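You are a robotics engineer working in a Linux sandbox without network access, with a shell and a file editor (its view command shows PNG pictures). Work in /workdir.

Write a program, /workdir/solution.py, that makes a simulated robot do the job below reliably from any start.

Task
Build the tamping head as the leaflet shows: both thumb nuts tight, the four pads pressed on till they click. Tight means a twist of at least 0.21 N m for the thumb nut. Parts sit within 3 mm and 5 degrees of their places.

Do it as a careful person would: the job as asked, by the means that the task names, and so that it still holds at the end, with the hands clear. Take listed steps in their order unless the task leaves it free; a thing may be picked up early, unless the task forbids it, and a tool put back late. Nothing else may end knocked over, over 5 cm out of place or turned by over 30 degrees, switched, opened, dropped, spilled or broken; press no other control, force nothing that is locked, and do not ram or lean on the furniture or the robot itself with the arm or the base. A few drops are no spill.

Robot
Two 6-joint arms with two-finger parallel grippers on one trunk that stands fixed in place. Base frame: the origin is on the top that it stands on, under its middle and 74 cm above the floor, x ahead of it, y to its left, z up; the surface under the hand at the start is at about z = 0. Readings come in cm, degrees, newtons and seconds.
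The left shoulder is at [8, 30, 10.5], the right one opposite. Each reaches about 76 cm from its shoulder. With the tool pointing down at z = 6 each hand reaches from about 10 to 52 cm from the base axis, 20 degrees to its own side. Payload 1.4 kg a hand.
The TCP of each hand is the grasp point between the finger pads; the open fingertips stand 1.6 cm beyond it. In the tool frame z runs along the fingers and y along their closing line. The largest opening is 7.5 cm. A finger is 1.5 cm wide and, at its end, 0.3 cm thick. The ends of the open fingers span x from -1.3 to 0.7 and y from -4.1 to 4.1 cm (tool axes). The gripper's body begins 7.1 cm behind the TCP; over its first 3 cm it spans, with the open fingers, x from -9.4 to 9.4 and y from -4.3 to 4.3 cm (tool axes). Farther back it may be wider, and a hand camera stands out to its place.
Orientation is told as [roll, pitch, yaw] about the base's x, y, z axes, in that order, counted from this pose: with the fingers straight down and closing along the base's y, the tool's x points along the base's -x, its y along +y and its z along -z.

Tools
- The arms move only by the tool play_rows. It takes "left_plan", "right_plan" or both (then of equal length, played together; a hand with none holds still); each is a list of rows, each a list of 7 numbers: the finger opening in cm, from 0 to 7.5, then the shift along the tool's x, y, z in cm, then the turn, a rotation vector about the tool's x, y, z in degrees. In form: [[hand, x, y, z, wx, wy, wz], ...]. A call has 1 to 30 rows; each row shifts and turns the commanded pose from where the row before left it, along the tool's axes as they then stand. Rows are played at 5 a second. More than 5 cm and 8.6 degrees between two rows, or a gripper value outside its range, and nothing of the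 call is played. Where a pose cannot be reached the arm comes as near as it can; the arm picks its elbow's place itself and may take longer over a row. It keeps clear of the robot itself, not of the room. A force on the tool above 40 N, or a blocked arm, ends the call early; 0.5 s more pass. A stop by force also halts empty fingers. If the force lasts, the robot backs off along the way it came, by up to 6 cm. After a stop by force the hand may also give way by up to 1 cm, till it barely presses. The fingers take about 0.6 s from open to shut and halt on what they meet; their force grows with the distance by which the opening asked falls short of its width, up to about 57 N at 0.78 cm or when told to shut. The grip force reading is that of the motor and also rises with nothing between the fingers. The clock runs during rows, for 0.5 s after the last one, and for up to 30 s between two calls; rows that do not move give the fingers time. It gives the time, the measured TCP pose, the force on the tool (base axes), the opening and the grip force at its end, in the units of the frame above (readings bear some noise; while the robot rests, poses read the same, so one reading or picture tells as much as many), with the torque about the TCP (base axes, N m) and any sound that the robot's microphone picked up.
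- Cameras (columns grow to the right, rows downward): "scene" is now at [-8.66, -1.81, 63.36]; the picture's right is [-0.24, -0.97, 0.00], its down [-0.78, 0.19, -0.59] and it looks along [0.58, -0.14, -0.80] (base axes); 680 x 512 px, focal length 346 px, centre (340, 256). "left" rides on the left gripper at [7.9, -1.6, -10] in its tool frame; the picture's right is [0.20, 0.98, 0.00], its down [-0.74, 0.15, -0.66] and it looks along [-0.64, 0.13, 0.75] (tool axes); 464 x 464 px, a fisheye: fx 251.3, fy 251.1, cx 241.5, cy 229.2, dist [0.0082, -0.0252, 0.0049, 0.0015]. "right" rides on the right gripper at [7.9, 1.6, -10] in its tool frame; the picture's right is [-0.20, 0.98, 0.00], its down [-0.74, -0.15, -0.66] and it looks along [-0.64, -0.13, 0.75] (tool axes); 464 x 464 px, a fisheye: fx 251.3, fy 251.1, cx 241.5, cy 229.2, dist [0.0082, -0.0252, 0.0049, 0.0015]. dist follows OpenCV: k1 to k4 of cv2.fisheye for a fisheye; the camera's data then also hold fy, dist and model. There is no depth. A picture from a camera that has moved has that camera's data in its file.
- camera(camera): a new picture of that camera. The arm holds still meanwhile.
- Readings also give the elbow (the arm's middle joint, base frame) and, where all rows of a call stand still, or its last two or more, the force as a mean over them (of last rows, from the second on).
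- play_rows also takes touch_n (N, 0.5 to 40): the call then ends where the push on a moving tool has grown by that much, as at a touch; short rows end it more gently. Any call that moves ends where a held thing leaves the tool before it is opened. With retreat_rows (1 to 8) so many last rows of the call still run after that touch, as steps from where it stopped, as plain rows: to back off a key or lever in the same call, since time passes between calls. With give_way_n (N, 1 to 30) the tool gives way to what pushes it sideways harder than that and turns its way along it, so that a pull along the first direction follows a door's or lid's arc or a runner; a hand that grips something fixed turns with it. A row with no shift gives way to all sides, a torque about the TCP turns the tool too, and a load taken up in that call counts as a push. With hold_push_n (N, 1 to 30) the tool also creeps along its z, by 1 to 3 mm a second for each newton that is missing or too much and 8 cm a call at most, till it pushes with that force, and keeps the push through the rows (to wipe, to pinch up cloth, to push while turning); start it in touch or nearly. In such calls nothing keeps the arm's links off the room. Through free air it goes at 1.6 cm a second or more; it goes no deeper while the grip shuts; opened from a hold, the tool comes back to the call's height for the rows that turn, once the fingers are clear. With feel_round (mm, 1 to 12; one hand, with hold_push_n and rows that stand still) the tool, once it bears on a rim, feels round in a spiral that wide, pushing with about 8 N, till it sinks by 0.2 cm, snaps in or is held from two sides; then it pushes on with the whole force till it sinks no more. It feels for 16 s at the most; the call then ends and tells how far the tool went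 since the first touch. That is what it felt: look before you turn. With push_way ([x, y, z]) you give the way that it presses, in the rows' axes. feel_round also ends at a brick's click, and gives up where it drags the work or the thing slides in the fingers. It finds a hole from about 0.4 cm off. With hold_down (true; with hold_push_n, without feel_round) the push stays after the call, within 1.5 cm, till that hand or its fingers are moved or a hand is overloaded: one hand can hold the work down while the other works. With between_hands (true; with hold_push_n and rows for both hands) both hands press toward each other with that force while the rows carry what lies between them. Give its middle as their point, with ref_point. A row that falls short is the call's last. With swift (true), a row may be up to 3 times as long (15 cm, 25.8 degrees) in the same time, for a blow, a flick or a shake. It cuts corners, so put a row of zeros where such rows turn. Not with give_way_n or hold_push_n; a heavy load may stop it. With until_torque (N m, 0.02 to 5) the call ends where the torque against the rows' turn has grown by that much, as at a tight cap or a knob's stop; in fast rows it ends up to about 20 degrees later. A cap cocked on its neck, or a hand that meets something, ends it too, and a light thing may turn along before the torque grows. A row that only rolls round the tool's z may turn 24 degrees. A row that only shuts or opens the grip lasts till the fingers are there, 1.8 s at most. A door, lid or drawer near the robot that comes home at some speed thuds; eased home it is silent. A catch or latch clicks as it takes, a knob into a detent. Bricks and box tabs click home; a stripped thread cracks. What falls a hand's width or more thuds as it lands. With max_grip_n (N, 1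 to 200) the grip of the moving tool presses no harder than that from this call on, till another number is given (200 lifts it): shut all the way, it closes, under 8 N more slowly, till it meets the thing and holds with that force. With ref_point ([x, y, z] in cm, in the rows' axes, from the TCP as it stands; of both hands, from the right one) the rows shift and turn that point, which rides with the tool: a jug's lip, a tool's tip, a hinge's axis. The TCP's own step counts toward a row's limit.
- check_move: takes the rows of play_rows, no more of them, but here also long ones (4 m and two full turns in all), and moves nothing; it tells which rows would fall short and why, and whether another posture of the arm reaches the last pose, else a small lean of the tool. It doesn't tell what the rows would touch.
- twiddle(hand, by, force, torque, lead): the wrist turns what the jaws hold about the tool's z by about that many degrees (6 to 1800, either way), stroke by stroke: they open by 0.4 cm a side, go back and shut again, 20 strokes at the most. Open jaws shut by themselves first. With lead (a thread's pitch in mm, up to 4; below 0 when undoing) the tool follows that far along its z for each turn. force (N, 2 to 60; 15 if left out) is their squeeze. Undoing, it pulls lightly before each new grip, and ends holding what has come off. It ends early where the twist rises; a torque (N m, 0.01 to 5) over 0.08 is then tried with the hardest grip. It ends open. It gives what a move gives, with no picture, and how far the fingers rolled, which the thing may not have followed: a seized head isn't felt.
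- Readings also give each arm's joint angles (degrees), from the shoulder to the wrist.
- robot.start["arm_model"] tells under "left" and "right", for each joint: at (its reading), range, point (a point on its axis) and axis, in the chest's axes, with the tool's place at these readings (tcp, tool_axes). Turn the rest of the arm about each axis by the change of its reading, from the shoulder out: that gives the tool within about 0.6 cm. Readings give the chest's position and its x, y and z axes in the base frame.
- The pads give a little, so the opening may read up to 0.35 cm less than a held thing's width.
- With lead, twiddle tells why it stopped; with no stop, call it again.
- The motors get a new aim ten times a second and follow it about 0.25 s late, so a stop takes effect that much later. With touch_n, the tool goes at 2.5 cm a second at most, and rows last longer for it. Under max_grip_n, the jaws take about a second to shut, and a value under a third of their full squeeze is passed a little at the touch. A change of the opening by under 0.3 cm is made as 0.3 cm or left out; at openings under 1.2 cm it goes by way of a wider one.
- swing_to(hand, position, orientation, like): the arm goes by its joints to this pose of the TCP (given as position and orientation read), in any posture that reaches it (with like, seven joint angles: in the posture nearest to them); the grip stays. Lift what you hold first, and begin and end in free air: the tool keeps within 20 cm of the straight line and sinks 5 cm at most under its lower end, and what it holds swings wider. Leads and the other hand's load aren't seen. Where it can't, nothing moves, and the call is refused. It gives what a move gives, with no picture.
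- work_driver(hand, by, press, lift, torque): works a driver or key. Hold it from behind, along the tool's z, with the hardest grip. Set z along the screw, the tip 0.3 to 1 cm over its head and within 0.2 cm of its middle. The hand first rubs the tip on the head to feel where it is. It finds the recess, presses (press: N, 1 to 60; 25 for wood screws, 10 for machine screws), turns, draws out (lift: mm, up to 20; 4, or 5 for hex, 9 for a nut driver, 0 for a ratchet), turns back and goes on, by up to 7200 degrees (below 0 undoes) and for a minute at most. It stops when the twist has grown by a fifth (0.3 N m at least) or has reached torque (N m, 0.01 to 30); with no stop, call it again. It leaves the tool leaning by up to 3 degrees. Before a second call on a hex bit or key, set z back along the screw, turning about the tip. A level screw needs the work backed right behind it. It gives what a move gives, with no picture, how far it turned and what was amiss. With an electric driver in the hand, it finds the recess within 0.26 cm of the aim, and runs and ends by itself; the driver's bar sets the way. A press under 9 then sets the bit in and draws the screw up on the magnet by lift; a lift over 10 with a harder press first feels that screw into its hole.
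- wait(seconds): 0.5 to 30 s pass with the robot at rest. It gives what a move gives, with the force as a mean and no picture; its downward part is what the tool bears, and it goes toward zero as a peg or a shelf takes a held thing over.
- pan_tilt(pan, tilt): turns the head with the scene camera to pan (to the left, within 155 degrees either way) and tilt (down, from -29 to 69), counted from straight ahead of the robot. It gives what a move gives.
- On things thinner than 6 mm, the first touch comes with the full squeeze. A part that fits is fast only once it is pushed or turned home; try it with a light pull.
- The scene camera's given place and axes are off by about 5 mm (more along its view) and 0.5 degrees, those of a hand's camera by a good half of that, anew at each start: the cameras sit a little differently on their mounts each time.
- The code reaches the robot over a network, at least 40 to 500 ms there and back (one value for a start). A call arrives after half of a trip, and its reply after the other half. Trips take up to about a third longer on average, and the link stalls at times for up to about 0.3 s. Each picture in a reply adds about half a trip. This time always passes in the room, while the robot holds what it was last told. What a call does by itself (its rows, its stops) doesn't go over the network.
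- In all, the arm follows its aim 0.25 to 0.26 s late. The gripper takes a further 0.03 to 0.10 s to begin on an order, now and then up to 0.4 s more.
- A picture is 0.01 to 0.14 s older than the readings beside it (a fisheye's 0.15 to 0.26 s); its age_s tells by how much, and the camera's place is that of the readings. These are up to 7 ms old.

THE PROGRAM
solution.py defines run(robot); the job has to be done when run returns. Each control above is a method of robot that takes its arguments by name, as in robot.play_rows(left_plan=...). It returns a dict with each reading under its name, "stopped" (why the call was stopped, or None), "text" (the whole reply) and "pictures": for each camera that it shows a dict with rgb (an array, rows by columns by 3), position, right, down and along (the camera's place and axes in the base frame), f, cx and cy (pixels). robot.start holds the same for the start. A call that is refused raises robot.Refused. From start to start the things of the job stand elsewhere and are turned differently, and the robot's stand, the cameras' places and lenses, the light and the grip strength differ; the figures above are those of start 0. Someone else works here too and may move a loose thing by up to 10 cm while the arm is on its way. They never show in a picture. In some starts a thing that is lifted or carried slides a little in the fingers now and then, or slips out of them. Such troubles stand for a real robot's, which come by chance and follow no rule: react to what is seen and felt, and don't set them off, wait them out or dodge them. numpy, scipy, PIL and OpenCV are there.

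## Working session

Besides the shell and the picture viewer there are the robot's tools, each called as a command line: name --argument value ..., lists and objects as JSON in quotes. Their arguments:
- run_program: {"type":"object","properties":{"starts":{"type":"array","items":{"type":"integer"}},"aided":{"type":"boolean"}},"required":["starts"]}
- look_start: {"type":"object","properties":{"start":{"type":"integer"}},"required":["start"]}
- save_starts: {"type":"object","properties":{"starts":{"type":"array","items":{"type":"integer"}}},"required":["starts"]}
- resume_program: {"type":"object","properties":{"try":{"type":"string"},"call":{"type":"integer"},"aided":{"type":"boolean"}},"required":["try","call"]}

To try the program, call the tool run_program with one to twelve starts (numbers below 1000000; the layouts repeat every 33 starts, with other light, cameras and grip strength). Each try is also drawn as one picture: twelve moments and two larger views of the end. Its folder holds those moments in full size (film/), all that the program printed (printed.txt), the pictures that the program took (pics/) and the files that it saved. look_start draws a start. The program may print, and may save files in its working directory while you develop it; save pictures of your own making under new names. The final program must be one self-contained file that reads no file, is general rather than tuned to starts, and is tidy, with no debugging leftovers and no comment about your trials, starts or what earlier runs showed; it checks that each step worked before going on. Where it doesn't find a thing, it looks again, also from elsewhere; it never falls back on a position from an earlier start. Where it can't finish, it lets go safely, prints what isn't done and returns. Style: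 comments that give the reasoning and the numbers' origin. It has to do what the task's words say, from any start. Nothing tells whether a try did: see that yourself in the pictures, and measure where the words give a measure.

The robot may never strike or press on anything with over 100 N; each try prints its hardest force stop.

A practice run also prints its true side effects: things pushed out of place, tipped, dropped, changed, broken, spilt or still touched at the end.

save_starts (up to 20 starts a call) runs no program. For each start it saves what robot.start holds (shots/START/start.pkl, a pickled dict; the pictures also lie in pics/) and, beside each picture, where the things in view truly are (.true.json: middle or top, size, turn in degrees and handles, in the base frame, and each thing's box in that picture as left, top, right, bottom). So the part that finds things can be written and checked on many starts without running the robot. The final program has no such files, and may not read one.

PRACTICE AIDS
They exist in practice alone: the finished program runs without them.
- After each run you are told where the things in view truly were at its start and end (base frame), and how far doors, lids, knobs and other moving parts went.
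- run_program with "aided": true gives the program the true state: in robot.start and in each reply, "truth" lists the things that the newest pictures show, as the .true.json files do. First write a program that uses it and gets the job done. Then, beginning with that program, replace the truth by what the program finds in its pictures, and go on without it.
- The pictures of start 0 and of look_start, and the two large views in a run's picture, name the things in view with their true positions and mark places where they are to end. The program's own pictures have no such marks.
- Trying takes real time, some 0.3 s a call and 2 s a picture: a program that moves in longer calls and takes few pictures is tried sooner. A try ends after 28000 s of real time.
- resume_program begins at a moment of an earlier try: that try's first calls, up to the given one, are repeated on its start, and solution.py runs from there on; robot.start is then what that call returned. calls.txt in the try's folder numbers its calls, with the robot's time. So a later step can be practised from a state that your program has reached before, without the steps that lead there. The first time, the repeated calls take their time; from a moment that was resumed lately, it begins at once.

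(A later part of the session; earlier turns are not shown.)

```bash
cd /workdir && cat src/1_geometry.py src/2_parts.py src/3_sight.py
```

```text
"""Builds the tamping head as its leaflet shows.

Order: four barrels onto the manifold's spigots, four piston rods into the barrels, the guide
plate over rods and studs, two thumb nuts tight, four pads pressed on.

The scene camera finds the parts roughly. Each arm then learns the errors of its readings by
looking at the manifold, and every grasp and every joining is aimed with the hand's camera, by
fitting the known outlines of the parts to the edges in the picture.

Units: cm, degrees, newtons. A pose is a 4 x 4 matrix. A part's own frame has its origin in the
middle of its foot and z up; for the manifold and the plate, x runs along the length.
"""
import itertools

import cv2
import numpy as np
from scipy.spatial import ConvexHull
from scipy.spatial.transform import Rotation

X, Y, Z = np.eye(3)
DOWN = np.diag([-1.0, 1.0, -1.0])  # the tool's axes at orientation [0, 0, 0]


class Trouble(Exception):
    """A step did not work out."""


# ---------------------------------------------------------------------------- geometry

def pose(turn=(0, 0, 0), place=(0, 0, 0)):
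    """A pose from a rotation vector in degrees, or poses from rotation matrices, and a position."""
    turn = np.asarray(turn, float)
    if turn.ndim == 1:
        turn = cv2.Rodrigues(np.radians(turn))[0]
    result = np.zeros(np.broadcast_shapes(turn.shape[:-2], np.shape(place)[:-1]) + (4, 4))
    result[..., :3, :3], result[..., :3, 3], result[..., 3, 3] = turn, place, 1
    return result


def shift(x=0.0, y=0.0, z=0.0):
    return pose(np.eye(3), (x, y, z))


def turns(axis, angles):
    """Rotation matrices about one axis."""
    skew, angles = np.cross(np.eye(3), axis), np.radians(angles)[..., None, None]
    return np.eye(3) + np.sin(angles) * skew + (1 - np.cos(angles)) * (skew @ skew)


def rotated(turn, vectors):
    return np.einsum('...ij,...j->...i', turn, vectors)


def inv(frame):
    back = np.swapaxes(frame[..., :3, :3], -1, -2)
    return pose(back, -rotated(back, frame[..., :3, 3]))


def carry(frame, points):
    """Points given in a frame (or in each of many), expressed in that frame's parent."""
    origin = frame[:3, 3] if frame.ndim == 2 else frame[..., None, :3, 3]
    return np.asarray(points, float) @ np.swapaxes(frame[..., :3, :3], -1, -2) + origin


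def to_pose(step):
    """A step is a shift and a rotation vector, six numbers."""
    return pose(step[3:], step[:3])


def to_step(frame):
    turn = Rotation.from_matrix(frame[..., :3, :3]).as_rotvec(degrees=True)
    return np.concatenate([frame[..., :3, 3], turn], -1)


def squared_up(axes):
    """The rotation nearest to three axes that were read with rounding."""
    return Rotation.from_matrix(np.transpose(axes)).as_matrix()


def turned_about(frame, turn, point):
    """The frame after a turn (base axes) about a point."""
    return pose(turn, point) @ shift(*-np.asarray(point)) @ frame


def heading(vector):
    return np.degrees(np.arctan2(vector[1], vector[0]))


def angle_about(axis, start, end):
    """The turn about an axis that takes one direction to the side of another."""
    along = (start * axis).sum(-1) * (end * axis).sum(-1)
    return np.degrees(np.arctan2((np.cross(start, end) * axis).sum(-1), (start * end).sum(-1) - along))


def wrap(angle):
    return (angle + 180) % 360 - 180


def length(vectors):
    return np.linalg.norm(vectors, axis=-1)


def unit(vectors):
    return vectors / (length(vectors)[..., None] + 1e-12)


def circle(count):
    angle = np.arange(count) * 2 * np.pi / count
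    return np.c_[np.cos(angle), np.sin(angle), np.zeros(count)]


def box(xs, ys, zs):
    return np.array(list(itertools.product(xs, ys, zs)), float)


def drum(radius, low, high, x=0.0):
    return np.vstack([circle(12) * radius * 1.02 + (x, 0, z) for z in (low, high)])


class Solid:
    """A convex body, for clearances and for what hides what in a picture."""

    def __init__(self, corners, planes=None):
        self.corners = np.asarray(corners, float)
        if planes is None:
            planes = np.unique(ConvexHull(self.corners).equations.round(5), axis=0)
        self.planes = planes

    def at(self, frame):
        return Solid(carry(frame, self.corners), self.planes @ inv(frame))

    def distance(self, points):
        """Negative inside; beside a corner it errs on the small side."""
        return (points @ self.planes[:, :3].T + self.planes[:, 3]).max(-1)

    def hides(self, eye, points, margin):
        """Whether the body, grown by margin, lies between the eye and each point."""
        start = self.planes[:, :3] @ eye + self.planes[:, 3] - margin
        rate = (points - eye) @ self.planes[:, :3].T + 1e-12
        cut = -start / rate
        enter = np.where(rate < 0, cut, 0).max(1)
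        leave = np.where(rate > 0, cut, 1).min(1)
        return np.maximum(enter, 0) < np.minimum(leave, 1)


def hidden(solids, eye, points, margin=0.1):
    result = np.zeros(len(points), bool)
    for solid in solids:
        result |= solid.hides(eye, points, margin)
    return result


# ---------------------------------------------------------------------------- the parts

# Sizes as measured on the parts.
PORTS = (-9.0, -3.0, 3.0, 9.0)  # spigots, and the plate's bushes, along the manifold
STUDS = (-13.8, 13.8)
DECK = 2.4  # the manifold's top face
SPIGOT_TOP = 3.05
STUD_TOP = 9.9
BARREL_TOP = DECK + 5.0
ROD_TOP = SPIGOT_TOP + 7.6
PLATE_TOP = BARREL_TOP + 1.2

# Colour weights on the balanced picture. Each is high on the inside of an edge, and scaled so
# that a clear edge drops by 2 or more.
LIGHT = np.array([1, 0, 0]) / 25  # metal and white; the mat has little red
STEEL = np.array([0, 0, 1]) / 22  # the same, where it borders on orange
DARK = np.array([0, -1, 0]) / 15
BLUE = np.array([-0.6, -0.4, 1]) / 11
BRASS = np.array([0.6, 0.4, -1]) / 14
ORANGE = np.array([1, -0.6, -0.4]) / 14

# An outline is a table of edge samples: point, tangent, outward direction, colour weight.


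def straight(start, end, outward, colour, spacing=0.3):
    start, end = np.array(start, float), np.array(end, float)
    count = max(2, int(length(end - start) / spacing))
    points = start + np.outer((np.arange(count) + 0.5) / count, end - start)
    rest = np.r_[(end - start) / length(end - start), outward, colour]
    return np.c_[points, np.tile(rest, (count, 1))]


def ring(radius, z, colour, x=0.0, count=32):
    out = circle(count)
    return np.c_[out * radius + (x, 0, z), np.cross(Z, out), out, np.tile(colour, (count, 1))]


def near(edges, eye):
    return edges[((eye - edges[:, :3]) * edges[:, 6:9]).sum(1) > 0]


def far(edges, eye):
    return edges[((eye - edges[:, :3]) * edges[:, 6:9]).sum(1) <= 0]


def flanks(radius, low, high, colour, eye, x=0.0, spacing=0.25):
    """The two sides of an upright cylinder as the eye sees them."""
    towards = (eye - (x, 0, 0)) * (1, 1, 0)
    share = min(radius / max(length(towards), 1e-6), 1.0)
    towards /= max(length(towards), 1e-6)
    sides = [towards * share + sign * np.sqrt(1 - share ** 2) * np.cross(Z, towards) for sign in (1, -1)]
    return np.vstack([straight(out * radius + (x, 0, low), out * radius + (x, 0, high), out, colour, spacing)
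                      for out in sides])


def silhouette(radius, low, high, colour, eye):
    top, foot = ring(radius, high, colour), ring(radius, low, colour)
    if eye[2] < low:
        top, foot = foot, top
    return np.vstack([far(top, eye), near(foot, eye), flanks(radius, low, high, colour, eye)])


def rectangle(half_x, half_y, z, colour):
    return np.vstack(
        [straight((-half_x, s * half_y, z), (half_x, s * half_y, z), s * Y, colour, 0.4) for s in (1, -1)]
        + [straight((s * half_x, -half_y, z), (s * half_x, half_y, z), s * X, colour, 0.25) for s in (1, -1)])


def manifold_outline(eye):
    holes = [ring(0.2, SPIGOT_TOP, -LIGHT, x, 10) for x in PORTS]
    tips = [ring(0.39, STUD_TOP, LIGHT, x, 12) for x in STUDS]
    return np.vstack([rectangle(15.5, 2.83, DECK, LIGHT)] + holes + tips)


def barrel_outline(eye):
    return silhouette(1.58, 0.0, 4.95, BLUE, eye)


def tip_outline(eye):
    """A piston rod's chamfered tip and the dark groove under it."""
    return np.vstack([near(ring(0.59, 7.45, LIGHT, count=20), eye), far(ring(0.48, 7.6, LIGHT, count=20), eye),
                      near(ring(0.59, 7.06, LIGHT, count=12), eye)])


def rod_outline(eye):
    piston = ring(1.21, 1.5, STEEL)
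    shank = Solid(drum(0.6, 1.5, 7.6))  # it mirrors its surroundings and shows no edge of its own
    return np.vstack([piston[~shank.hides(eye, piston[:, :3], 0.05)], near(ring(1.26, 0.6, ORANGE), eye),
                      tip_outline(eye)])


def plate_outline(eye):
    top, foot = rectangle(15.5, 2.2, 1.2, DARK), rectangle(15.5, 2.2, 0.0, DARK)
    bushes = [ring(radius, 1.2, sign * LIGHT, x, 20) for x in PORTS for radius, sign in ((0.97, 1), (0.62, -1))]
    return np.vstack([far(top, eye), near(foot, eye)] + bushes)


def nut_outline(eye):
    return np.vstack([silhouette(1.48, 0.7, 1.7, BRASS, eye), ring(0.4, 1.7, -BRASS, count=16)])


def pad_outline(eye):
    return np.vstack([silhouette(2.1, 1.18, 2.5, LIGHT, eye), near(ring(2.1, 2.5, LIGHT), eye)])


def column(radius, heights):
    return [(0, 0, z, radius) for z in heights]


class Kind:
    """bodies: its convex pieces. balls: a cover of it (x, y, z, radius) for when it is carried.
    width and grip: how wide it is between the fingers, and how high above its foot they pinch it.
    weight: in newtons."""

    def __init__(self, name, outline, bodies, balls=(), width=None, grip=None, weight=None):
        self.name, self.outline, self.balls = name, outline, np.array(balls)
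        self.width, self.grip, self.weight = width, grip, weight
        self.solids = [Solid(corners) for corners in bodies]


MANIFOLD = Kind('manifold', manifold_outline,
                [box((-15.5, 15.5), (-2.8, 2.8), (0, DECK)), box((-9.7, 9.7), (-3.4, 3.4), (0, 1.7))]
                + [drum(0.4, DECK, STUD_TOP, x) for x in STUDS])
BARREL = Kind('barrel', barrel_outline, [drum(1.6, 0, 5.0)], column(1.8, (1.3, 2.5, 3.7)), 3.2, 3.2, 0.4)
ROD = Kind('piston rod', rod_outline, [drum(1.25, 0, 1.5), drum(0.6, 1.5, 7.6)],
           column(1.3, [0.9]) + column(0.7, (2.5, 4, 5.5, 7)), 1.2, 6.1, 0.7)
PLATE = Kind('guide plate', plate_outline, [box((-15.5, 15.5), (-2.2, 2.2), (0, 1.2))],
             np.c_[box(np.linspace(-15, 15, 21), (-1.6, 1.6), [0.6]), np.full(42, 0.8)], 4.4, 1.1, 4.2)
NUT = Kind('thumb nut', nut_outline, [drum(1.5, 0.65, 1.7), drum(0.8, 0, 0.65)], column(1.5, [1.2]), 3.0, 1.35, 0.6)
PAD = Kind('pad', pad_outline, [drum(2.1, 1.1, 2.5), drum(1.2, 0, 1.1)], column(2.1, [1.8]), 4.2, 1.7, 0.3)


class Thing:
    def __init__(self, kind, frame):
        self.kind, self.frame = kind, frame

    @property
    def place(self):
        return self.frame[:3, 3]

    def solids(self, parent=np.eye(4)):
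        return [solid.at(parent @ self.frame) for solid in self.kind.solids]



def joint_outline(things):
    """The outline of several things, without the edges that they hide from each other."""
    solids = [thing.solids() for thing in things]

    def outline(eye):
        tables = []
        for thing, own in zip(things, solids):
            edges = thing.kind.outline(carry(inv(thing.frame), eye))
            turn = thing.frame[:3, :3].T
            edges = np.c_[carry(thing.frame, edges[:, :3]), edges[:, 3:6] @ turn, edges[:, 6:9] @ turn, edges[:, 9:]]
            others = [solid for group in solids if group is not own for solid in group]
            tables.append(edges[~hidden(others, eye, edges[:, :3])])
        return np.vstack(tables)
    return outline

# ---------------------------------------------------------------------------- pictures

MAT = np.array([68, 95, 85], np.float32)  # the mat's colour under a light in which white is neutral
EDGE_NOISE = 0.9  # px; well above the scatter, as neighbouring samples share their errors


def deviations(*sizes):
    return np.diag(np.square(sizes))


class View:
    """A picture with its lens, its colours balanced on the green mat."""

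    def __init__(self, picture):
        self.frame = pose(squared_up([picture['right'], picture['down'], picture['along']]), picture['position'])
        self.focal = np.array([picture['f'], picture.get('fy', picture['f'])])
        self.centre = np.array([picture['cx'], picture['cy']]) - 0.5
        self.fisheye = picture.get('dist')
        self.blockers = []  # solids in the base frame that may stand in the way
        image = np.asarray(picture['rgb'], np.float32)
        red, green, blue = cv2.split(cv2.blur(image, (5, 5)) + 1)
        mat = (green > 1.2 * red) & (green > 0.92 * blue) & (green > 25)
        self.image = image * (MAT / np.median(image[mat], 0)) if mat.sum() > 500 else image

    def bend(self, angle):
        square, k = angle ** 2, self.fisheye
        return 1 + square * (k[0] + square * (k[1] + square * (k[2] + square * k[3])))

    def pixels(self, points):
        """Pixels of points in the base frame."""
        local = carry(inv(self.frame), points)
        if self.fisheye is None:
            return local[..., :2] / np.maximum(local[..., 2:], 1e-3) * self.focal + self.centre
        off = length(local[..., :2]) + 1e-9
        angle = np.arctan2(off, local[..., 2])
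        scale = angle * self.bend(np.minimum(angle, 1.3)) / off
        return local[..., :2] * scale[..., None] * self.focal + self.centre

    def on_level(self, pixels, z):
        """Where the rays of these pixels meet the height z (far away if they never do)."""
        flat = (np.asarray(pixels, float) - self.centre) / self.focal
        forward = np.ones(flat.shape[:-1])
        if self.fisheye is not None:
            angle = off = length(flat) + 1e-9
            for _ in range(6):
                angle = off / self.bend(angle)
            flat, forward = flat * (np.sin(angle) / off)[..., None], np.cos(angle)
        ray = np.concatenate([flat, forward[..., None]], -1) @ self.frame[:3, :3].T
        return self.eye + ray * (z - self.eye[2]) / np.minimum(ray[..., 2:], -1e-3)

    @property
    def eye(self):
        return self.frame[:3, 3]

    def shows(self, points, border=4):
        pixels = self.pixels(points)
        inside = ((pixels > border) & (pixels < np.array(self.image.shape[1::-1]) - border)).all(-1)
        if self.fisheye is not None:  # the lens's image circle ends 62 degrees off its axis
            inside &= length(pixels - self.centre) < 268 - border
        return inside & ~hidden(self.blockers, self.eye, points)

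    def colours(self, pixels):
        """Colours at an array of pixels (two or more leading axes); NaN outside the picture."""
        grid = np.asarray(pixels, np.float32).reshape(-1, pixels.shape[-2], 2)
        found = cv2.remap(self.image, grid[..., 0], grid[..., 1], cv2.INTER_LINEAR, borderValue=[np.nan] * 4)
        return found.reshape(pixels.shape[:-1] + (3,))

    def visible(self, frame, outline):
        edges = outline(carry(inv(frame), self.eye))
        return edges[self.shows(carry(frame, edges[:, :3]))]

    def drawn(self, frame, edges):
        """The pixels of an outline's samples, and their outward normals in the picture."""
        pixels = self.pixels(carry(frame, edges[:, :3]))
        along = self.pixels(carry(frame, edges[:, :3] + 0.01 * edges[:, 3:6])) - pixels
        out = self.pixels(carry(frame, edges[:, :3] + 0.01 * edges[:, 6:9])) - pixels
        normals = along[:, ::-1] * (1, -1) / (length(along)[:, None] + 1e-12)
        return pixels, normals * np.sign((normals * out).sum(1))[:, None]

    def rates(self, frame, points):
        """How the pixels of points move with a step of their frame: points x 2 x 6."""
        pixels = self.pixels(carry(frame, points))
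        return np.stack([(self.pixels(carry(frame @ to_pose(step), points)) - pixels) / 1e-3
                         for step in np.eye(6) * 1e-3], -1)

    def edges_near(self, pixels, normals, colours, reach):
        """For each sample the edge of its colour within reach: its pixel and its strength."""
        steps = np.arange(-reach - 1.5, reach + 1.51, 0.5)
        across = pixels[:, None] + steps[:, None] * normals[:, None]
        aside = (normals[:, ::-1] * (0.8, -0.8))[:, None]
        profile = sum(self.colours(across + k * aside) for k in (-1, 0, 1)) / 3
        change = np.nan_to_num(profile[:, :-4] - profile[:, 4:])
        drop = (change * colours[:, None]).sum(-1)
        steps, each = steps[2:-2], np.arange(len(pixels))
        peaks = drop[:, 1:-1] * (drop[:, 1:-1] >= drop[:, :-2]) * (drop[:, 1:-1] > drop[:, 2:])
        best = np.argmax(peaks * np.exp(-0.5 * (steps[1:-1] / reach) ** 2), 1) + 1
        before, top, after = (drop[each, best + k] for k in (-1, 0, 1))
        offset = steps[best] + np.clip(0.25 * (before - after) / np.minimum(before - 2 * top + after, -1e-6), -0.5, 0.5)
        return pixels + offset[:, None] * normals, peaks[each, best - 1]

    def search(self, frame, outline, spread):
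        """Coarse to fine, the pose whose outline meets the most edges. spread is the covariance
        of the step, in its own frame, that takes frame to the true pose."""
        root, reach, strayed = np.linalg.cholesky(spread), np.inf, np.zeros(6)
        while reach > 2.3:
            edges = self.visible(frame, outline)
            if len(edges) < 8:
                break
            edges = edges[np.linspace(0, len(edges) - 1, min(len(edges), 120)).astype(int)]
            pixels, normals = self.drawn(frame, edges)
            rates = self.rates(frame, edges[:, :3]) @ root
            squares, axes = np.linalg.eigh(np.einsum('npk,npl->kl', rates, rates) / len(edges))
            sizes = np.sqrt(np.maximum(squares, 1e-9))  # px for one deviation along each axis
            widths = np.minimum(3 * sizes, reach)
            gauge = 1.5  # half the px between tries, widened till there are few enough of them
            while np.prod(2 * np.round(widths / gauge / 2) + 1) > 15000:
                gauge *= 1.1
            counts = np.round(widths / gauge / 2)
            grid = np.meshgrid(*(np.arange(-n, n + 1) * 2 * gauge / size for n, size in zip(counts, sizes)))
            steps = np.stack(grid, -1).reshape(-1, 6) @ axes.T
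            moved = pixels + (steps @ rates.reshape(-1, 6).T).reshape(len(steps), -1, 2)
            change = self.colours(moved - 1.3 * gauge * normals) - self.colours(moved + 1.3 * gauge * normals)
            score = np.clip(np.nan_to_num(np.einsum('snc,nc->sn', change, edges[:, 9:])), -1, 2.5).mean(1)
            best = steps[np.argmax(score - 0.012 * ((strayed + steps) ** 2).sum(1))]
            frame, strayed, reach = frame @ to_pose(root @ best), strayed + best, min(reach / 2, 3 * gauge) * (gauge > 1.5)
        return frame

    def find(self, expected, outline, spread):
        return self.fit(expected, outline, spread, self.search(expected, outline, spread), (6, 4, 3, 2, 2))

    def fit(self, expected, outline, spread, start=None, reaches=(4, 3, 2, 2)):
        """Fits an outline to the picture's edges, held towards expected by spread."""
        prior = np.linalg.inv(spread)
        frame = expected if start is None else start
        edges = self.visible(frame, outline)
        if len(edges) < 8:
            return Fit(expected, spread, 0, 0.0)
        for reach in reaches:
            pixels, normals = self.drawn(frame, edges)
            found, strength = self.edges_near(pixels, normals, edges[:, 9:], reach)
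            rates = np.einsum('npk,np->nk', self.rates(frame, edges[:, :3]), normals)
            for power in (1, 1, 2, 2):
                miss = ((found - self.pixels(carry(frame, edges[:, :3]))) * normals).sum(1)
                weight = np.clip(strength - 0.7, 0, 1) / (1 + (miss / (0.35 * reach)) ** 2) ** power / EDGE_NOISE ** 2
                knowledge = prior + rates.T @ (rates * weight[:, None])
                pull = rates.T @ (weight * miss) - prior @ to_step(inv(expected) @ frame)
                frame = frame @ to_pose(np.linalg.solve(knowledge, pull))
        met = (strength > 1) & (abs(miss) < 1)
        return Fit(frame, np.linalg.inv(knowledge), met.sum(), met.mean())


class Fit:
    """A fitted pose, its covariance, and how many (and what share) of the samples met an edge."""

    def __init__(self, frame, covariance, count, share):
        self.frame, self.covariance, self.count, self.share = frame, covariance, count, share

    def good(self, share=0.5, count=15):
        return self.share >= share and self.count >= count
```

```bash
cd /workdir && cat src/4_linkage.py src/5_arm.py src/6_belief.py
```

```text
# ---------------------------------------------------------------------------- the arm's build

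class Linkage:
    """One arm's kinematics: a swivel, three parallel pitch joints, a sideways tilt and a roll.
    Every method takes one posture or an array of them."""

    def __init__(self, start, side):
        model = start['arm_model'][side]
        chest = pose(squared_up(start['chest axes']), start['chest position'])
        self.moving = [i for i, (low, high) in enumerate(model['range']) if high > low]
        self.rest = np.array(model['at'])[self.moving]
        self.low, self.high = np.array(model['range'])[self.moving].T
        self.limits = self.low + 0.2, self.high - 0.2
        self.points = carry(chest, np.array(model['point'])[self.moving])
        self.axes = unit(np.array(model['axis'])[self.moving] @ chest[:3, :3].T)
        self.tool = chest @ pose(squared_up(model['tool_axes']), model['tcp'])
        # The axes of the last two joints meet in the wrist.
        self.wrist = self.points[5] + self.axes[5] * ((self.points[4] - self.points[5]) @ self.axes[5])

    def link(self, joint, angles):
        turn = turns(self.axes[joint], angles)
        return pose(turn, self.points[joint] - turn @ self.points[joint])

    def links(self, joints):
        """How each link is moved from where the model has it."""
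        angles = np.moveaxis(joints - self.rest, -1, 0)
        return list(itertools.accumulate((self.link(i, angles[i]) for i in range(6)), np.matmul))

    def place(self, joints):
        return self.links(joints)[-1] @ self.tool

    def hinges(self, joints):
        """A point on each joint's axis, and the axes."""
        links = np.stack(self.links(joints), -3)
        return rotated(links[..., :3, :3], self.points) + links[..., :3, 3], rotated(links[..., :3, :3], self.axes)

    def levers(self, joints, point):
        """The cm that a point riding with the tool moves for a radian of each joint."""
        points, axes = self.hinges(joints)
        return np.cross(axes, point[..., None, :] - points)

    def loads(self, joints):
        """The weight's torque on each joint (N m), taking some 10 N at the elbow, the wrist and the hand."""
        points, axes = self.hinges(joints)
        hand = (self.place(joints) @ shift(-3.5, 0, -8))[..., :3, 3]
        total = 0
        for last, weight, point in ((1, 11, points[..., 2, :]), (2, 9, points[..., 3, :]), (5, 11, hand)):
            sink = -np.cross(axes, point[..., None, :] - points)[..., 2] / 100
            total = total + weight * sink * (np.arange(6) <= last)
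        return total

    def swivel_to(self, point):
        """The first joint's angle that turns the arm towards a point."""
        return self.rest[0] + angle_about(self.axes[0], np.cross(self.axes[1], Z), point - self.points[0])

    def solve(self, tool):
        """The joint angles for a tool pose, with the elbow up; NaN where it is too far."""
        pitch, (shoulder, elbow, knuckle) = self.axes[1], self.points[1:4]
        moved = tool @ inv(self.tool)
        wrist = rotated(moved[..., :3, :3], self.wrist) + moved[..., :3, 3]
        swivel = self.swivel_to(wrist) - self.rest[0]
        moved = self.link(0, -swivel) @ moved
        wrist = rotated(moved[..., :3, :3], self.wrist) + moved[..., :3, 3]
        pointing = rotated(moved[..., :3, :3], self.axes[5])
        at_rest = angle_about(self.axes[4], pitch, self.axes[5])
        tilt = np.sign(at_rest) * np.degrees(np.arccos(np.clip(pointing @ pitch, -1, 1))) - at_rest
        total = angle_about(pitch, turns(self.axes[4], tilt) @ self.axes[5], pointing)
        reach = wrist + turns(pitch, total) @ (knuckle - self.wrist) - shoulder
        upper, fore = elbow - shoulder, knuckle - elbow
        cosine = (length(reach) ** 2 - upper @ upper - fore @ fore) / (2 * length(upper) * length(fore))
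        bend = np.degrees(np.arccos(np.where(abs(cosine) <= 1, cosine, np.nan))) - angle_about(pitch, upper, fore)
        lift = angle_about(pitch, upper + turns(pitch, bend) @ fore, reach)
        unrolled = turns(pitch, total) @ turns(self.axes[4], tilt)
        roll = angle_about(pointing, unrolled @ self.tool[:3, 0], moved[..., :3, :3] @ self.tool[:3, 0])
        joints = self.rest + np.stack([swivel, lift, bend, total - lift - bend, tilt, roll], -1)
        middle = (self.low + self.high) / 2
        return middle + wrap(joints - middle)

    def leeway(self, joints):
        """Degrees to the nearest end of a joint's range. A nearly straight elbow and a tool that
        points nearly sideways are singular, so those ranges count as shorter."""
        spare = np.minimum(joints - self.low - (0, 0, 10, 0, 25, 0), self.high - joints - (0, 0, 0, 0, 25, 0))
        return np.nan_to_num(spare.min(-1), nan=-90)


# A finger by its depth along the tool's z: its back edge (x) and its thickness. It is cranked
# and pointed; its front edge is straight.
FINGER = np.array([(1.65, -0.4, 0.3), (0.9, -0.9, 0.4), (0.1, -1.6, 0.6), (-0.9, -2.4, 0.9), (-1.9, -3.2, 1.2),
                   (-3.0, -4.0, 1.6), (-4.3, -5.2, 2.3), (-5.8, -6.5, 2.8)])
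FINGER_FRONT = 0.7
PINCH = np.array([-0.1, 0.0, 0.9])  # the middle of the fingertips' faces


def finger_solids(opening):
    return [Solid([(x, side * (opening / 2 + y), z) for z, back, thick in rows
                   for x in (back, FINGER_FRONT) for y in (0, thick)])
            for side in (1, -1) for rows in (FINGER[:4] + np.outer([1, 0, 0, 0], (0.2, 0, 0)), FINGER[3:])]


def hand_balls(opening, eye):
    """The hand as balls (x, y, z, radius) in the tool's frame; those of the body have 0.5 cm to spare."""
    fingers = [(x, side * (opening + thick) / 2, z, thick / 2 + 0.05) for z, back, thick in FINGER for side in (1, -1)
               for x in np.linspace(back + thick / 2, FINGER_FRONT - thick / 4, 2 + int(-back / max(thick, 0.8)))]
    rails = np.c_[box((-7.9, -5.2, -2.5, 0), (-5.5, -2.8, 0, 2.8, 5.5), [-8.8]), np.full(20, 2.2)]
    motor = [(-4.4, 0, -12.5, 4.0), (-4.4, 0, -16.5, 4.5)]
    camera = [(*eye + (0.3, 0, -1), 2.8), (2.5, eye[1] / 2, -10.5, 2.0), (5, eye[1], -11, 2.0)]
    return np.vstack([fingers, rails, motor, camera])


# The upper arm, the forearm and the wrist as balls: after which joint, how far on to the next, radius.
LIMBS = [(1, 0.5, 5.5), (1, 0.75, 5.5), (1, 1, 6), (2, 0.25, 5.5), (2, 0.5, 5), (2, 0.75, 5), (2, 1, 5), (3, 1, 3.5)]
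ARM_BALLS = len(LIMBS)


def arm_balls(linkage, joints):
    points = linkage.hinges(joints)[0]
    centres = [points[..., i, :] * (1 - share) + points[..., i + 1, :] * share for i, share, _ in LIMBS]
    return np.stack(centres, -2), np.array(LIMBS)[:, 2]


# ---------------------------------------------------------------------------- moving an arm

# As measured on the joints, in degrees: how far friction lets each trail its command, how that
# grows with each N m of load, how far each N m makes it sag, and how far its link trails the
# motor through play in the gears.
BAND = np.array([0.3, 0.28, 0.3, 0.55, 0.55, 0.45])
BAND_GROWTH = 0.12
SAG = np.array([0, 0.035, 0.02, 0.55, 1.0, 0])
SLACK = np.array([0.17, 0.06, 0.03, 0.03, 0.09, 0.06])
STIFFNESS = np.radians([80, 80, 80, 10, 10, 10])  # N m for each degree of lag
USUAL_LOADS = np.array([0, 7, 4.5, 0, 0, 0])
SHOULDER = np.array([0, 1, 0, 0, 0, 0])
PITCH = np.array([0, 1, 1, 1, 0, 0])
WIDE_OPEN = 7.5

# What is unknown of an arm, with its spread: each joint's offset (degrees), its change with the
# joint's load (degrees for each N m), and the step from the camera's stated mount to its true one.
ARM_SPREAD = [2.0] * 6 + [0.01, 0.2, 0.25, 0.45, 0.4, 0.01] + [0.25, 0.25, 0.4, 0.35, 0.35, 0.35]


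class Arm:
    """Joint angles are true ones, as far as known, unless they are called reading or command."""

    def __init__(self, robot, side, errors):
        self.robot, self.side, self.errors = robot, side, errors
        self.linkage = Linkage(robot.start, side)
        self.opening, self.held, self.command = WIDE_OPEN, None, None
        self.habit = np.zeros((2, 6))  # what this arm adds to the middle and to the width of each band
        self.read(robot.start)
        self.stated_mount = inv(self.linkage.place(self.reading)) @ View(robot.start['pictures'][side]).frame

    def read(self, reply):
        self.reply = reply
        turn = Rotation.from_euler('xyz', reply[self.side + '_orientation'], degrees=True).as_matrix() @ DOWN
        told = np.array(reply[self.side + '_joint angles'])[self.linkage.moving]
        # The pose is read to finer steps than the joint angles.
        finer = self.linkage.solve(pose(turn, reply[self.side + '_position']))
        self.reading = finer if abs(finer - told).max() < 1 else told
        self.gap = reply[self.side + '_finger_gap']
        if self.command is None or 'commanded pose is now the measured' in reply['text']:
            self.command = self.reading

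    def burden(self, joints):
        """The torque of the held part on each joint; the motors do not know of it."""
        if self.held is None:
            return np.zeros(6)
        middle = self.linkage.place(joints) @ self.held.frame @ np.r_[self.held.kind.balls[:, :3].mean(0), 1]
        return -self.linkage.levers(joints, middle[..., :3])[..., 2] * self.held.kind.weight / 100

    def error(self, joints, errors=None):
        errors = self.errors if errors is None else errors
        return errors[..., :6] + errors[..., 6:12] * (self.linkage.loads(joints) + self.burden(joints) - USUAL_LOADS)

    @property
    def pull(self):
        """For each joint, the way it was last pulled, from -1 to 1."""
        return np.clip((self.command - self.reading) / 0.15, -1, 1)

    @property
    def joints(self):
        return self.reading + self.error(self.reading) - SLACK * self.pull

    @property
    def tool(self):
        return self.linkage.place(self.joints)

    @property
    def mount(self):
        return self.stated_mount @ to_pose(self.errors[12:])

    def trail(self, joints, way):
        """How far each joint trails its command while it turns that way. For way 0 it is the middle
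        of the band in which friction holds the joint."""
        loads, burden = self.linkage.loads(joints), self.burden(joints)
        width = BAND + BAND_GROWTH * abs(loads + burden) + self.habit[1]
        return way * width - SAG * loads - burden / STIFFNESS + self.habit[0]

    def balls(self, joints, opening, held=None):
        """Arm, hand and load as balls: centres for each posture, and radii."""
        hand = hand_balls(opening, self.mount[:3, 3])
        if held is not None:
            hand = np.vstack([hand, np.c_[carry(held.frame, held.kind.balls[:, :3]), held.kind.balls[:, 3]]])
        centres, radii = arm_balls(self.linkage, joints)
        return np.concatenate([carry(self.linkage.place(joints), hand[:, :3]), centres], -2), np.r_[hand[:, 3], radii]

    def anchor(self):
        """Rows count from the commanded pose, which no reading tells and which drifts; a swing sets it."""
        self.command = np.clip(self.reading + self.trail(self.reading, 0), *self.linkage.limits)
        tool = self.linkage.place(self.command)
        orientation = Rotation.from_matrix(tool[:3, :3] @ DOWN).as_euler('xyz', degrees=True)
        self.read(self.robot.swing_to(hand=self.side, position=tool[:3, 3].tolist(), orientation=orientation.tolist()))

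    def play(self, commands, **options):
        """Plays joint commands, one a row or split where that is too long. Tells whether all were played."""
        path = [self.command]
        for command in commands:
            ends = np.array([path[-1], np.clip(command, *self.linkage.limits)])
            for count in itertools.count(1):
                tools = self.linkage.place(np.linspace(*ends, count + 1))
                steps = to_step(inv(tools[:-1]) @ tools[1:])
                if length(steps[:, :3]).max() < 4 and length(steps[:, 3:]).max() < 8.3:
                    break
            path.extend(np.linspace(*ends, count + 1)[1:])
        tools = self.linkage.place(np.array(path))
        rows = np.c_[np.full(len(path) - 1, self.opening), to_step(inv(tools[:-1]) @ tools[1:])]
        for first in range(0, len(rows), 30):
            reply = self.robot.play_rows(**{self.side + '_plan': rows[first:first + 30].tolist()}, **options)
            self.command = path[min(first + 30, len(rows))]
            self.read(reply)
            if reply['stopped'] or 'out of reach' in reply['text']:
                if self.command is not self.reading:
                    self.anchor()
                return False
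        return True

    def lead(self, path):
        """Commands that lead each joint by what it trails. A joint that need not move is left be."""
        at, command, commands = self.joints, self.command, []
        way = np.zeros(6)
        for goal in path:
            moves = (abs(goal - at) > 0.12) | ((goal - at) * way > 0)
            way, at = np.where(moves, np.sign(goal - at), way), np.where(moves, goal, at)
            reading = goal - self.error(goal - self.errors[:6]) + way * SLACK
            command = np.where(moves, reading + self.trail(reading, way), command)
            commands.append(command)
        return commands

    def steady(self, commands, free=True, **options):
        """Plays commands and lets the arm come to rest. The robot takes up a small change of the
        command only along with a larger one, so the shoulder's is stirred within its friction.
        A free move, one that touches nothing, shows how far the joints trail."""
        before, last = self.reading, commands[-1]
        recent = last - [self.command, *commands][max(len(commands) - 3, 0)]
        down = recent[1] > 0 if abs(recent[1]) > 1 else last[1] > (before + self.trail(before, 0))[1]
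        if len(commands) > 3 and recent[1]:
            down = recent[1] > 0
        stirred = last - SHOULDER * (0.6 if down else -0.6)
        done = self.play([*commands, stirred, last, stirred, last], **options)
        if done and free:
            way = np.sign(recent) * ((self.reading - before) * np.sign(recent) > 0.15) * (abs(recent) > 0.05)
            surprise = np.clip(self.command - self.reading - self.trail(self.reading, way), -0.5, 0.5)
            self.habit = np.clip(self.habit + 0.25 * surprise * (abs(way), way), [[-0.6], [-0.2]], 0.6)
        return done

    def follow(self, path, **options):
        return self.steady(self.lead(path), **options)

    def line(self, goal, pace, start=None):
        """Postures along the straight line to a tool pose, pace cm (or twice as many degrees) apart."""
        start = self.tool if start is None else start
        step = to_step(inv(start) @ goal)
        count = int(max(length(step[:3]), length(step[3:]) / 2) / pace) + 1
        path = self.linkage.solve(np.array([start @ to_pose(step * (i + 1) / count) for i in range(count)]))
        if self.linkage.leeway(path - self.errors[:6]).min() < 0.5:
            raise Trouble('a straight move is out of reach')
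        return path

    def glide(self, goal, pace=1.0, **options):
        return self.follow(self.line(goal, pace), **options)

    def landing(self, goal, point, joints, span):
        """The turns of the shoulder and the wrist that take a point of the tool from where a posture
        has it to where the goal pose has it. With a span, the tool's yaw is brought right too."""
        tool = self.linkage.place(joints)
        spot = carry(tool, point)
        rates = np.radians(np.c_[self.linkage.levers(joints, spot), self.linkage.hinges(joints)[1][:, 2]]).T
        miss = np.r_[carry(goal, point) - spot, np.radians(to_step(goal @ inv(tool))[5])]
        free = [1, 3, 4, 5] if span else [1, 3, 4]
        change = np.zeros(6)
        change[free] = np.linalg.solve(rates[:len(free), free], miss[:len(free)])
        aside = rates[:, 3:] @ change[3:] * (1, 1, 1, span)
        return change, length(aside)

    def settle(self, goal, point, height, within=0.05, span=0.0):
        """Stops a height above a tool pose, so that lowering by the shoulder alone, with the other
        joints held by their friction, lands a point of the tool within so much of its place.
        The heavy joints move in jerks, so the wrist makes up for their small errors."""
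        posture = self.linkage.solve(goal)
        if self.linkage.leeway(posture - self.errors[:6]) < 1:
            raise Trouble('a place is out of reach')
        spot = carry(goal, point)
        hover = posture + SHOULDER * np.degrees(height / self.linkage.levers(posture, spot)[1, 2])
        if abs(hover - self.joints).max() > 2.5 and not self.glide(self.linkage.place(hover), 0.7):
            raise Trouble('the way to a place is barred')
        for _ in range(8):
            off = posture - self.joints
            coarse = np.where(abs(off) > (0.35, np.inf, 1.2, np.inf, np.inf, np.inf if span else 1.5), off, 0)
            change, miss = self.landing(goal, point, self.joints + SHOULDER * off + coarse, span)
            sink = change[1] + hover[1] - self.joints[1]  # what the shoulder lacks of the hovering height
            change = coarse + np.where(abs(change) > 0.05, change, 0)
            change[1] = sink if abs(sink) > 0.55 else 0
            if miss < within and not change[:3].any():
                return True
            self.steady([self.nudged(change)] * 2)
        return False

    def nudged(self, change):
        """The command for a small change of the joints; it errs on the short side. Pitch joints that
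        are to stay get the middle of their bands, where a jolt does not shift them."""
        way = np.sign(change)
        lag = np.maximum((self.command - self.reading) * way, self.trail(self.reading, 0.85 * way) * way)
        rest = np.where(PITCH, self.reading + self.trail(self.reading, 0), self.command)
        return np.where(way, self.reading + change + way * lag + SLACK * (way - self.pull), rest)

    def lower(self, point, z, **options):
        """Lowers (or raises) a point of the tool to a height by the shoulder alone."""
        spot = carry(self.tool, point)
        change = SHOULDER * np.degrees((z - spot[2]) / self.linkage.levers(self.joints, spot)[1, 2])
        rest = self.nudged(np.zeros(6))
        start = np.where(SHOULDER, self.reading + self.trail(self.reading, np.sign(change)), rest)
        return self.steady([rest, *np.linspace(start, start + change, 2 + int(abs(z - spot[2]) / 0.3))], **options)

    def relax(self):
        """Takes the push off the joints without moving them."""
        self.play([self.reading + self.trail(self.reading, 0)] * 2)

    def set_opening(self, opening, **options):
        self.opening = opening
        self.play([self.nudged(np.zeros(6))] * (6 if opening == 0 else 2), **options)

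    def bearing(self, point, force):
        """The command that makes the tool, as it stands, bear with a force on a point."""
        lag = self.linkage.levers(self.joints, point) @ force / 100 / STIFFNESS
        return self.reading + lag + self.trail(self.reading, np.clip(lag / 0.5, -1, 1))


# ---------------------------------------------------------------------------- calibration

def finger_outline(side, opening):
    """The fingers' edges as the hand's camera sees them against the mat, on the tool's plane x = 0.4."""
    near = [(3.17, -2.91), (3.48, 0.16), (3.71, 1.35), (3.95, 1.7), (4.08, 1.52), (4.45, -0.56), (4.55, -1.07),
            (5.32, -2.92)]
    far = [(-5.37, -2.71), (-4.66, -1.0), (-4.16, 1.77), (-3.87, 1.57), (-3.69, 1.27), (-3.18, 0.17), (-2.63, -1.91),
           (-2.42, -2.81)]
    edges = []
    for corners in near, far:
        points = np.c_[np.full(8, 0.4), corners]
        points[:, 1] -= np.sign(points[:, 1]) * (WIDE_OPEN - opening) / 2
        edges += [straight(a, b, np.cross(X, unit(b - a)), DARK, 0.2) for a, b in zip(points, points[1:])]
    mirror = (1, 1, 1) if side == 'right' else (1, -1, 1)
    return np.vstack(edges) * np.r_[mirror * 3, 1, 1, 1]


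# What the arm's model leaves unexplained from one posture to the next, as a step of the camera.
UNEXPLAINED = deviations(0.05, 0.05, 0.05, 0.12, 0.12, 0.12)


class SeeingArm(Arm):
    """An arm that learns its errors, and where the manifold stands for it, with a Kalman filter."""

    def __init__(self, robot, side):
        self.state = np.zeros(6 + len(ARM_SPREAD))  # a step of the manifold, then the arm's errors
        self.spread = deviations(*[1e-3] * 6, *ARM_SPREAD)
        self.manifold = None
        self.calibrated = False
        super().__init__(robot, side, self.state[6:])

    def look(self, solids=()):
        view = View(self.robot.camera(camera=self.side)['pictures'][self.side])
        view.frame = self.tool @ self.mount
        view.blockers = self.in_the_way() + list(solids)
        return view

    def in_the_way(self):
        return [solid.at(self.tool) for solid in finger_solids(self.gap)]

    def loosen(self, distance, angle):
        """The manifold may have slid on the mat by about so much."""
        self.spread[:6, :6] += deviations(distance, distance, 0, 0, 0, angle)

    def rates(self, frame, in_hand=False):
        """How a thing seems to step, in its own frame, with each unknown of the arm."""
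        errors = np.eye(len(ARM_SPREAD)) * 1e-3
        joints = self.joints + self.error(self.reading, errors) * (not in_hand)
        cameras = self.linkage.place(joints) @ self.mount @ np.array([to_pose(step) for step in errors[:, 12:]])
        return np.c_[np.zeros((6, 6)), to_step(inv(frame) @ self.tool @ self.mount @ inv(cameras) @ frame).T / 1e-3]

    def doubt(self, frame, rates, in_hand=False):
        """The covariance of where a thing seems to be."""
        camera = inv(frame) @ self.tool @ self.mount
        lever = to_step(camera @ np.array([to_pose(step) for step in np.eye(6) * 1e-3]) @ inv(camera)).T / 1e-3
        return rates @ self.spread @ rates.T + lever @ UNEXPLAINED @ lever.T * (0.1 if in_hand else 1)

    def learn(self, expected, fit, rates, doubt):
        gain = self.spread @ rates.T @ np.linalg.inv(doubt)
        self.state += gain @ to_step(inv(expected) @ fit.frame)
        self.spread -= gain @ (doubt - fit.covariance) @ gain.T
        self.spread = (self.spread + self.spread.T) / 2
        self.manifold = self.manifold @ to_pose(self.state[:6])
        self.state[:6] = 0

    def sight_fingers(self, view):
        """The open fingers in the picture tell how the camera sits on the hand."""
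        tool, blockers, view.blockers = self.tool, view.blockers, []
        rates = self.rates(tool, True)
        doubt = self.doubt(tool, rates, True) + deviations(0.04, 0.03, 0.04, 0.3, 0.3, 0.3)
        fit = view.find(tool, lambda eye: finger_outline(self.side, self.gap), doubt)
        view.blockers = blockers
        if fit.good(0.6):
            self.learn(tool, fit, rates, doubt)
            view.frame = self.tool @ self.mount
        return fit.good(0.6)

    def sight_manifold(self, view, outline):
        """Learns from the manifold in the picture. Returns its pose as seen from this posture, or None."""
        rates = self.rates(self.manifold)
        rates[:, :6] = np.eye(6)
        doubt = self.doubt(self.manifold, rates)
        fit = view.find(self.manifold, outline, doubt)
        if not fit.good(0.5, 35):
            return None
        seen = inv(view.frame) @ fit.frame
        self.learn(self.manifold, fit, rates, doubt)
        view.frame = self.tool @ self.mount
        return view.frame @ seen

    def sight(self, view, frame, outline, spread, in_hand=False):
        """Fits a thing that lies within spread of frame."""
        return view.find(frame, outline, spread + self.doubt(frame, self.rates(frame, in_hand), in_hand))
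```

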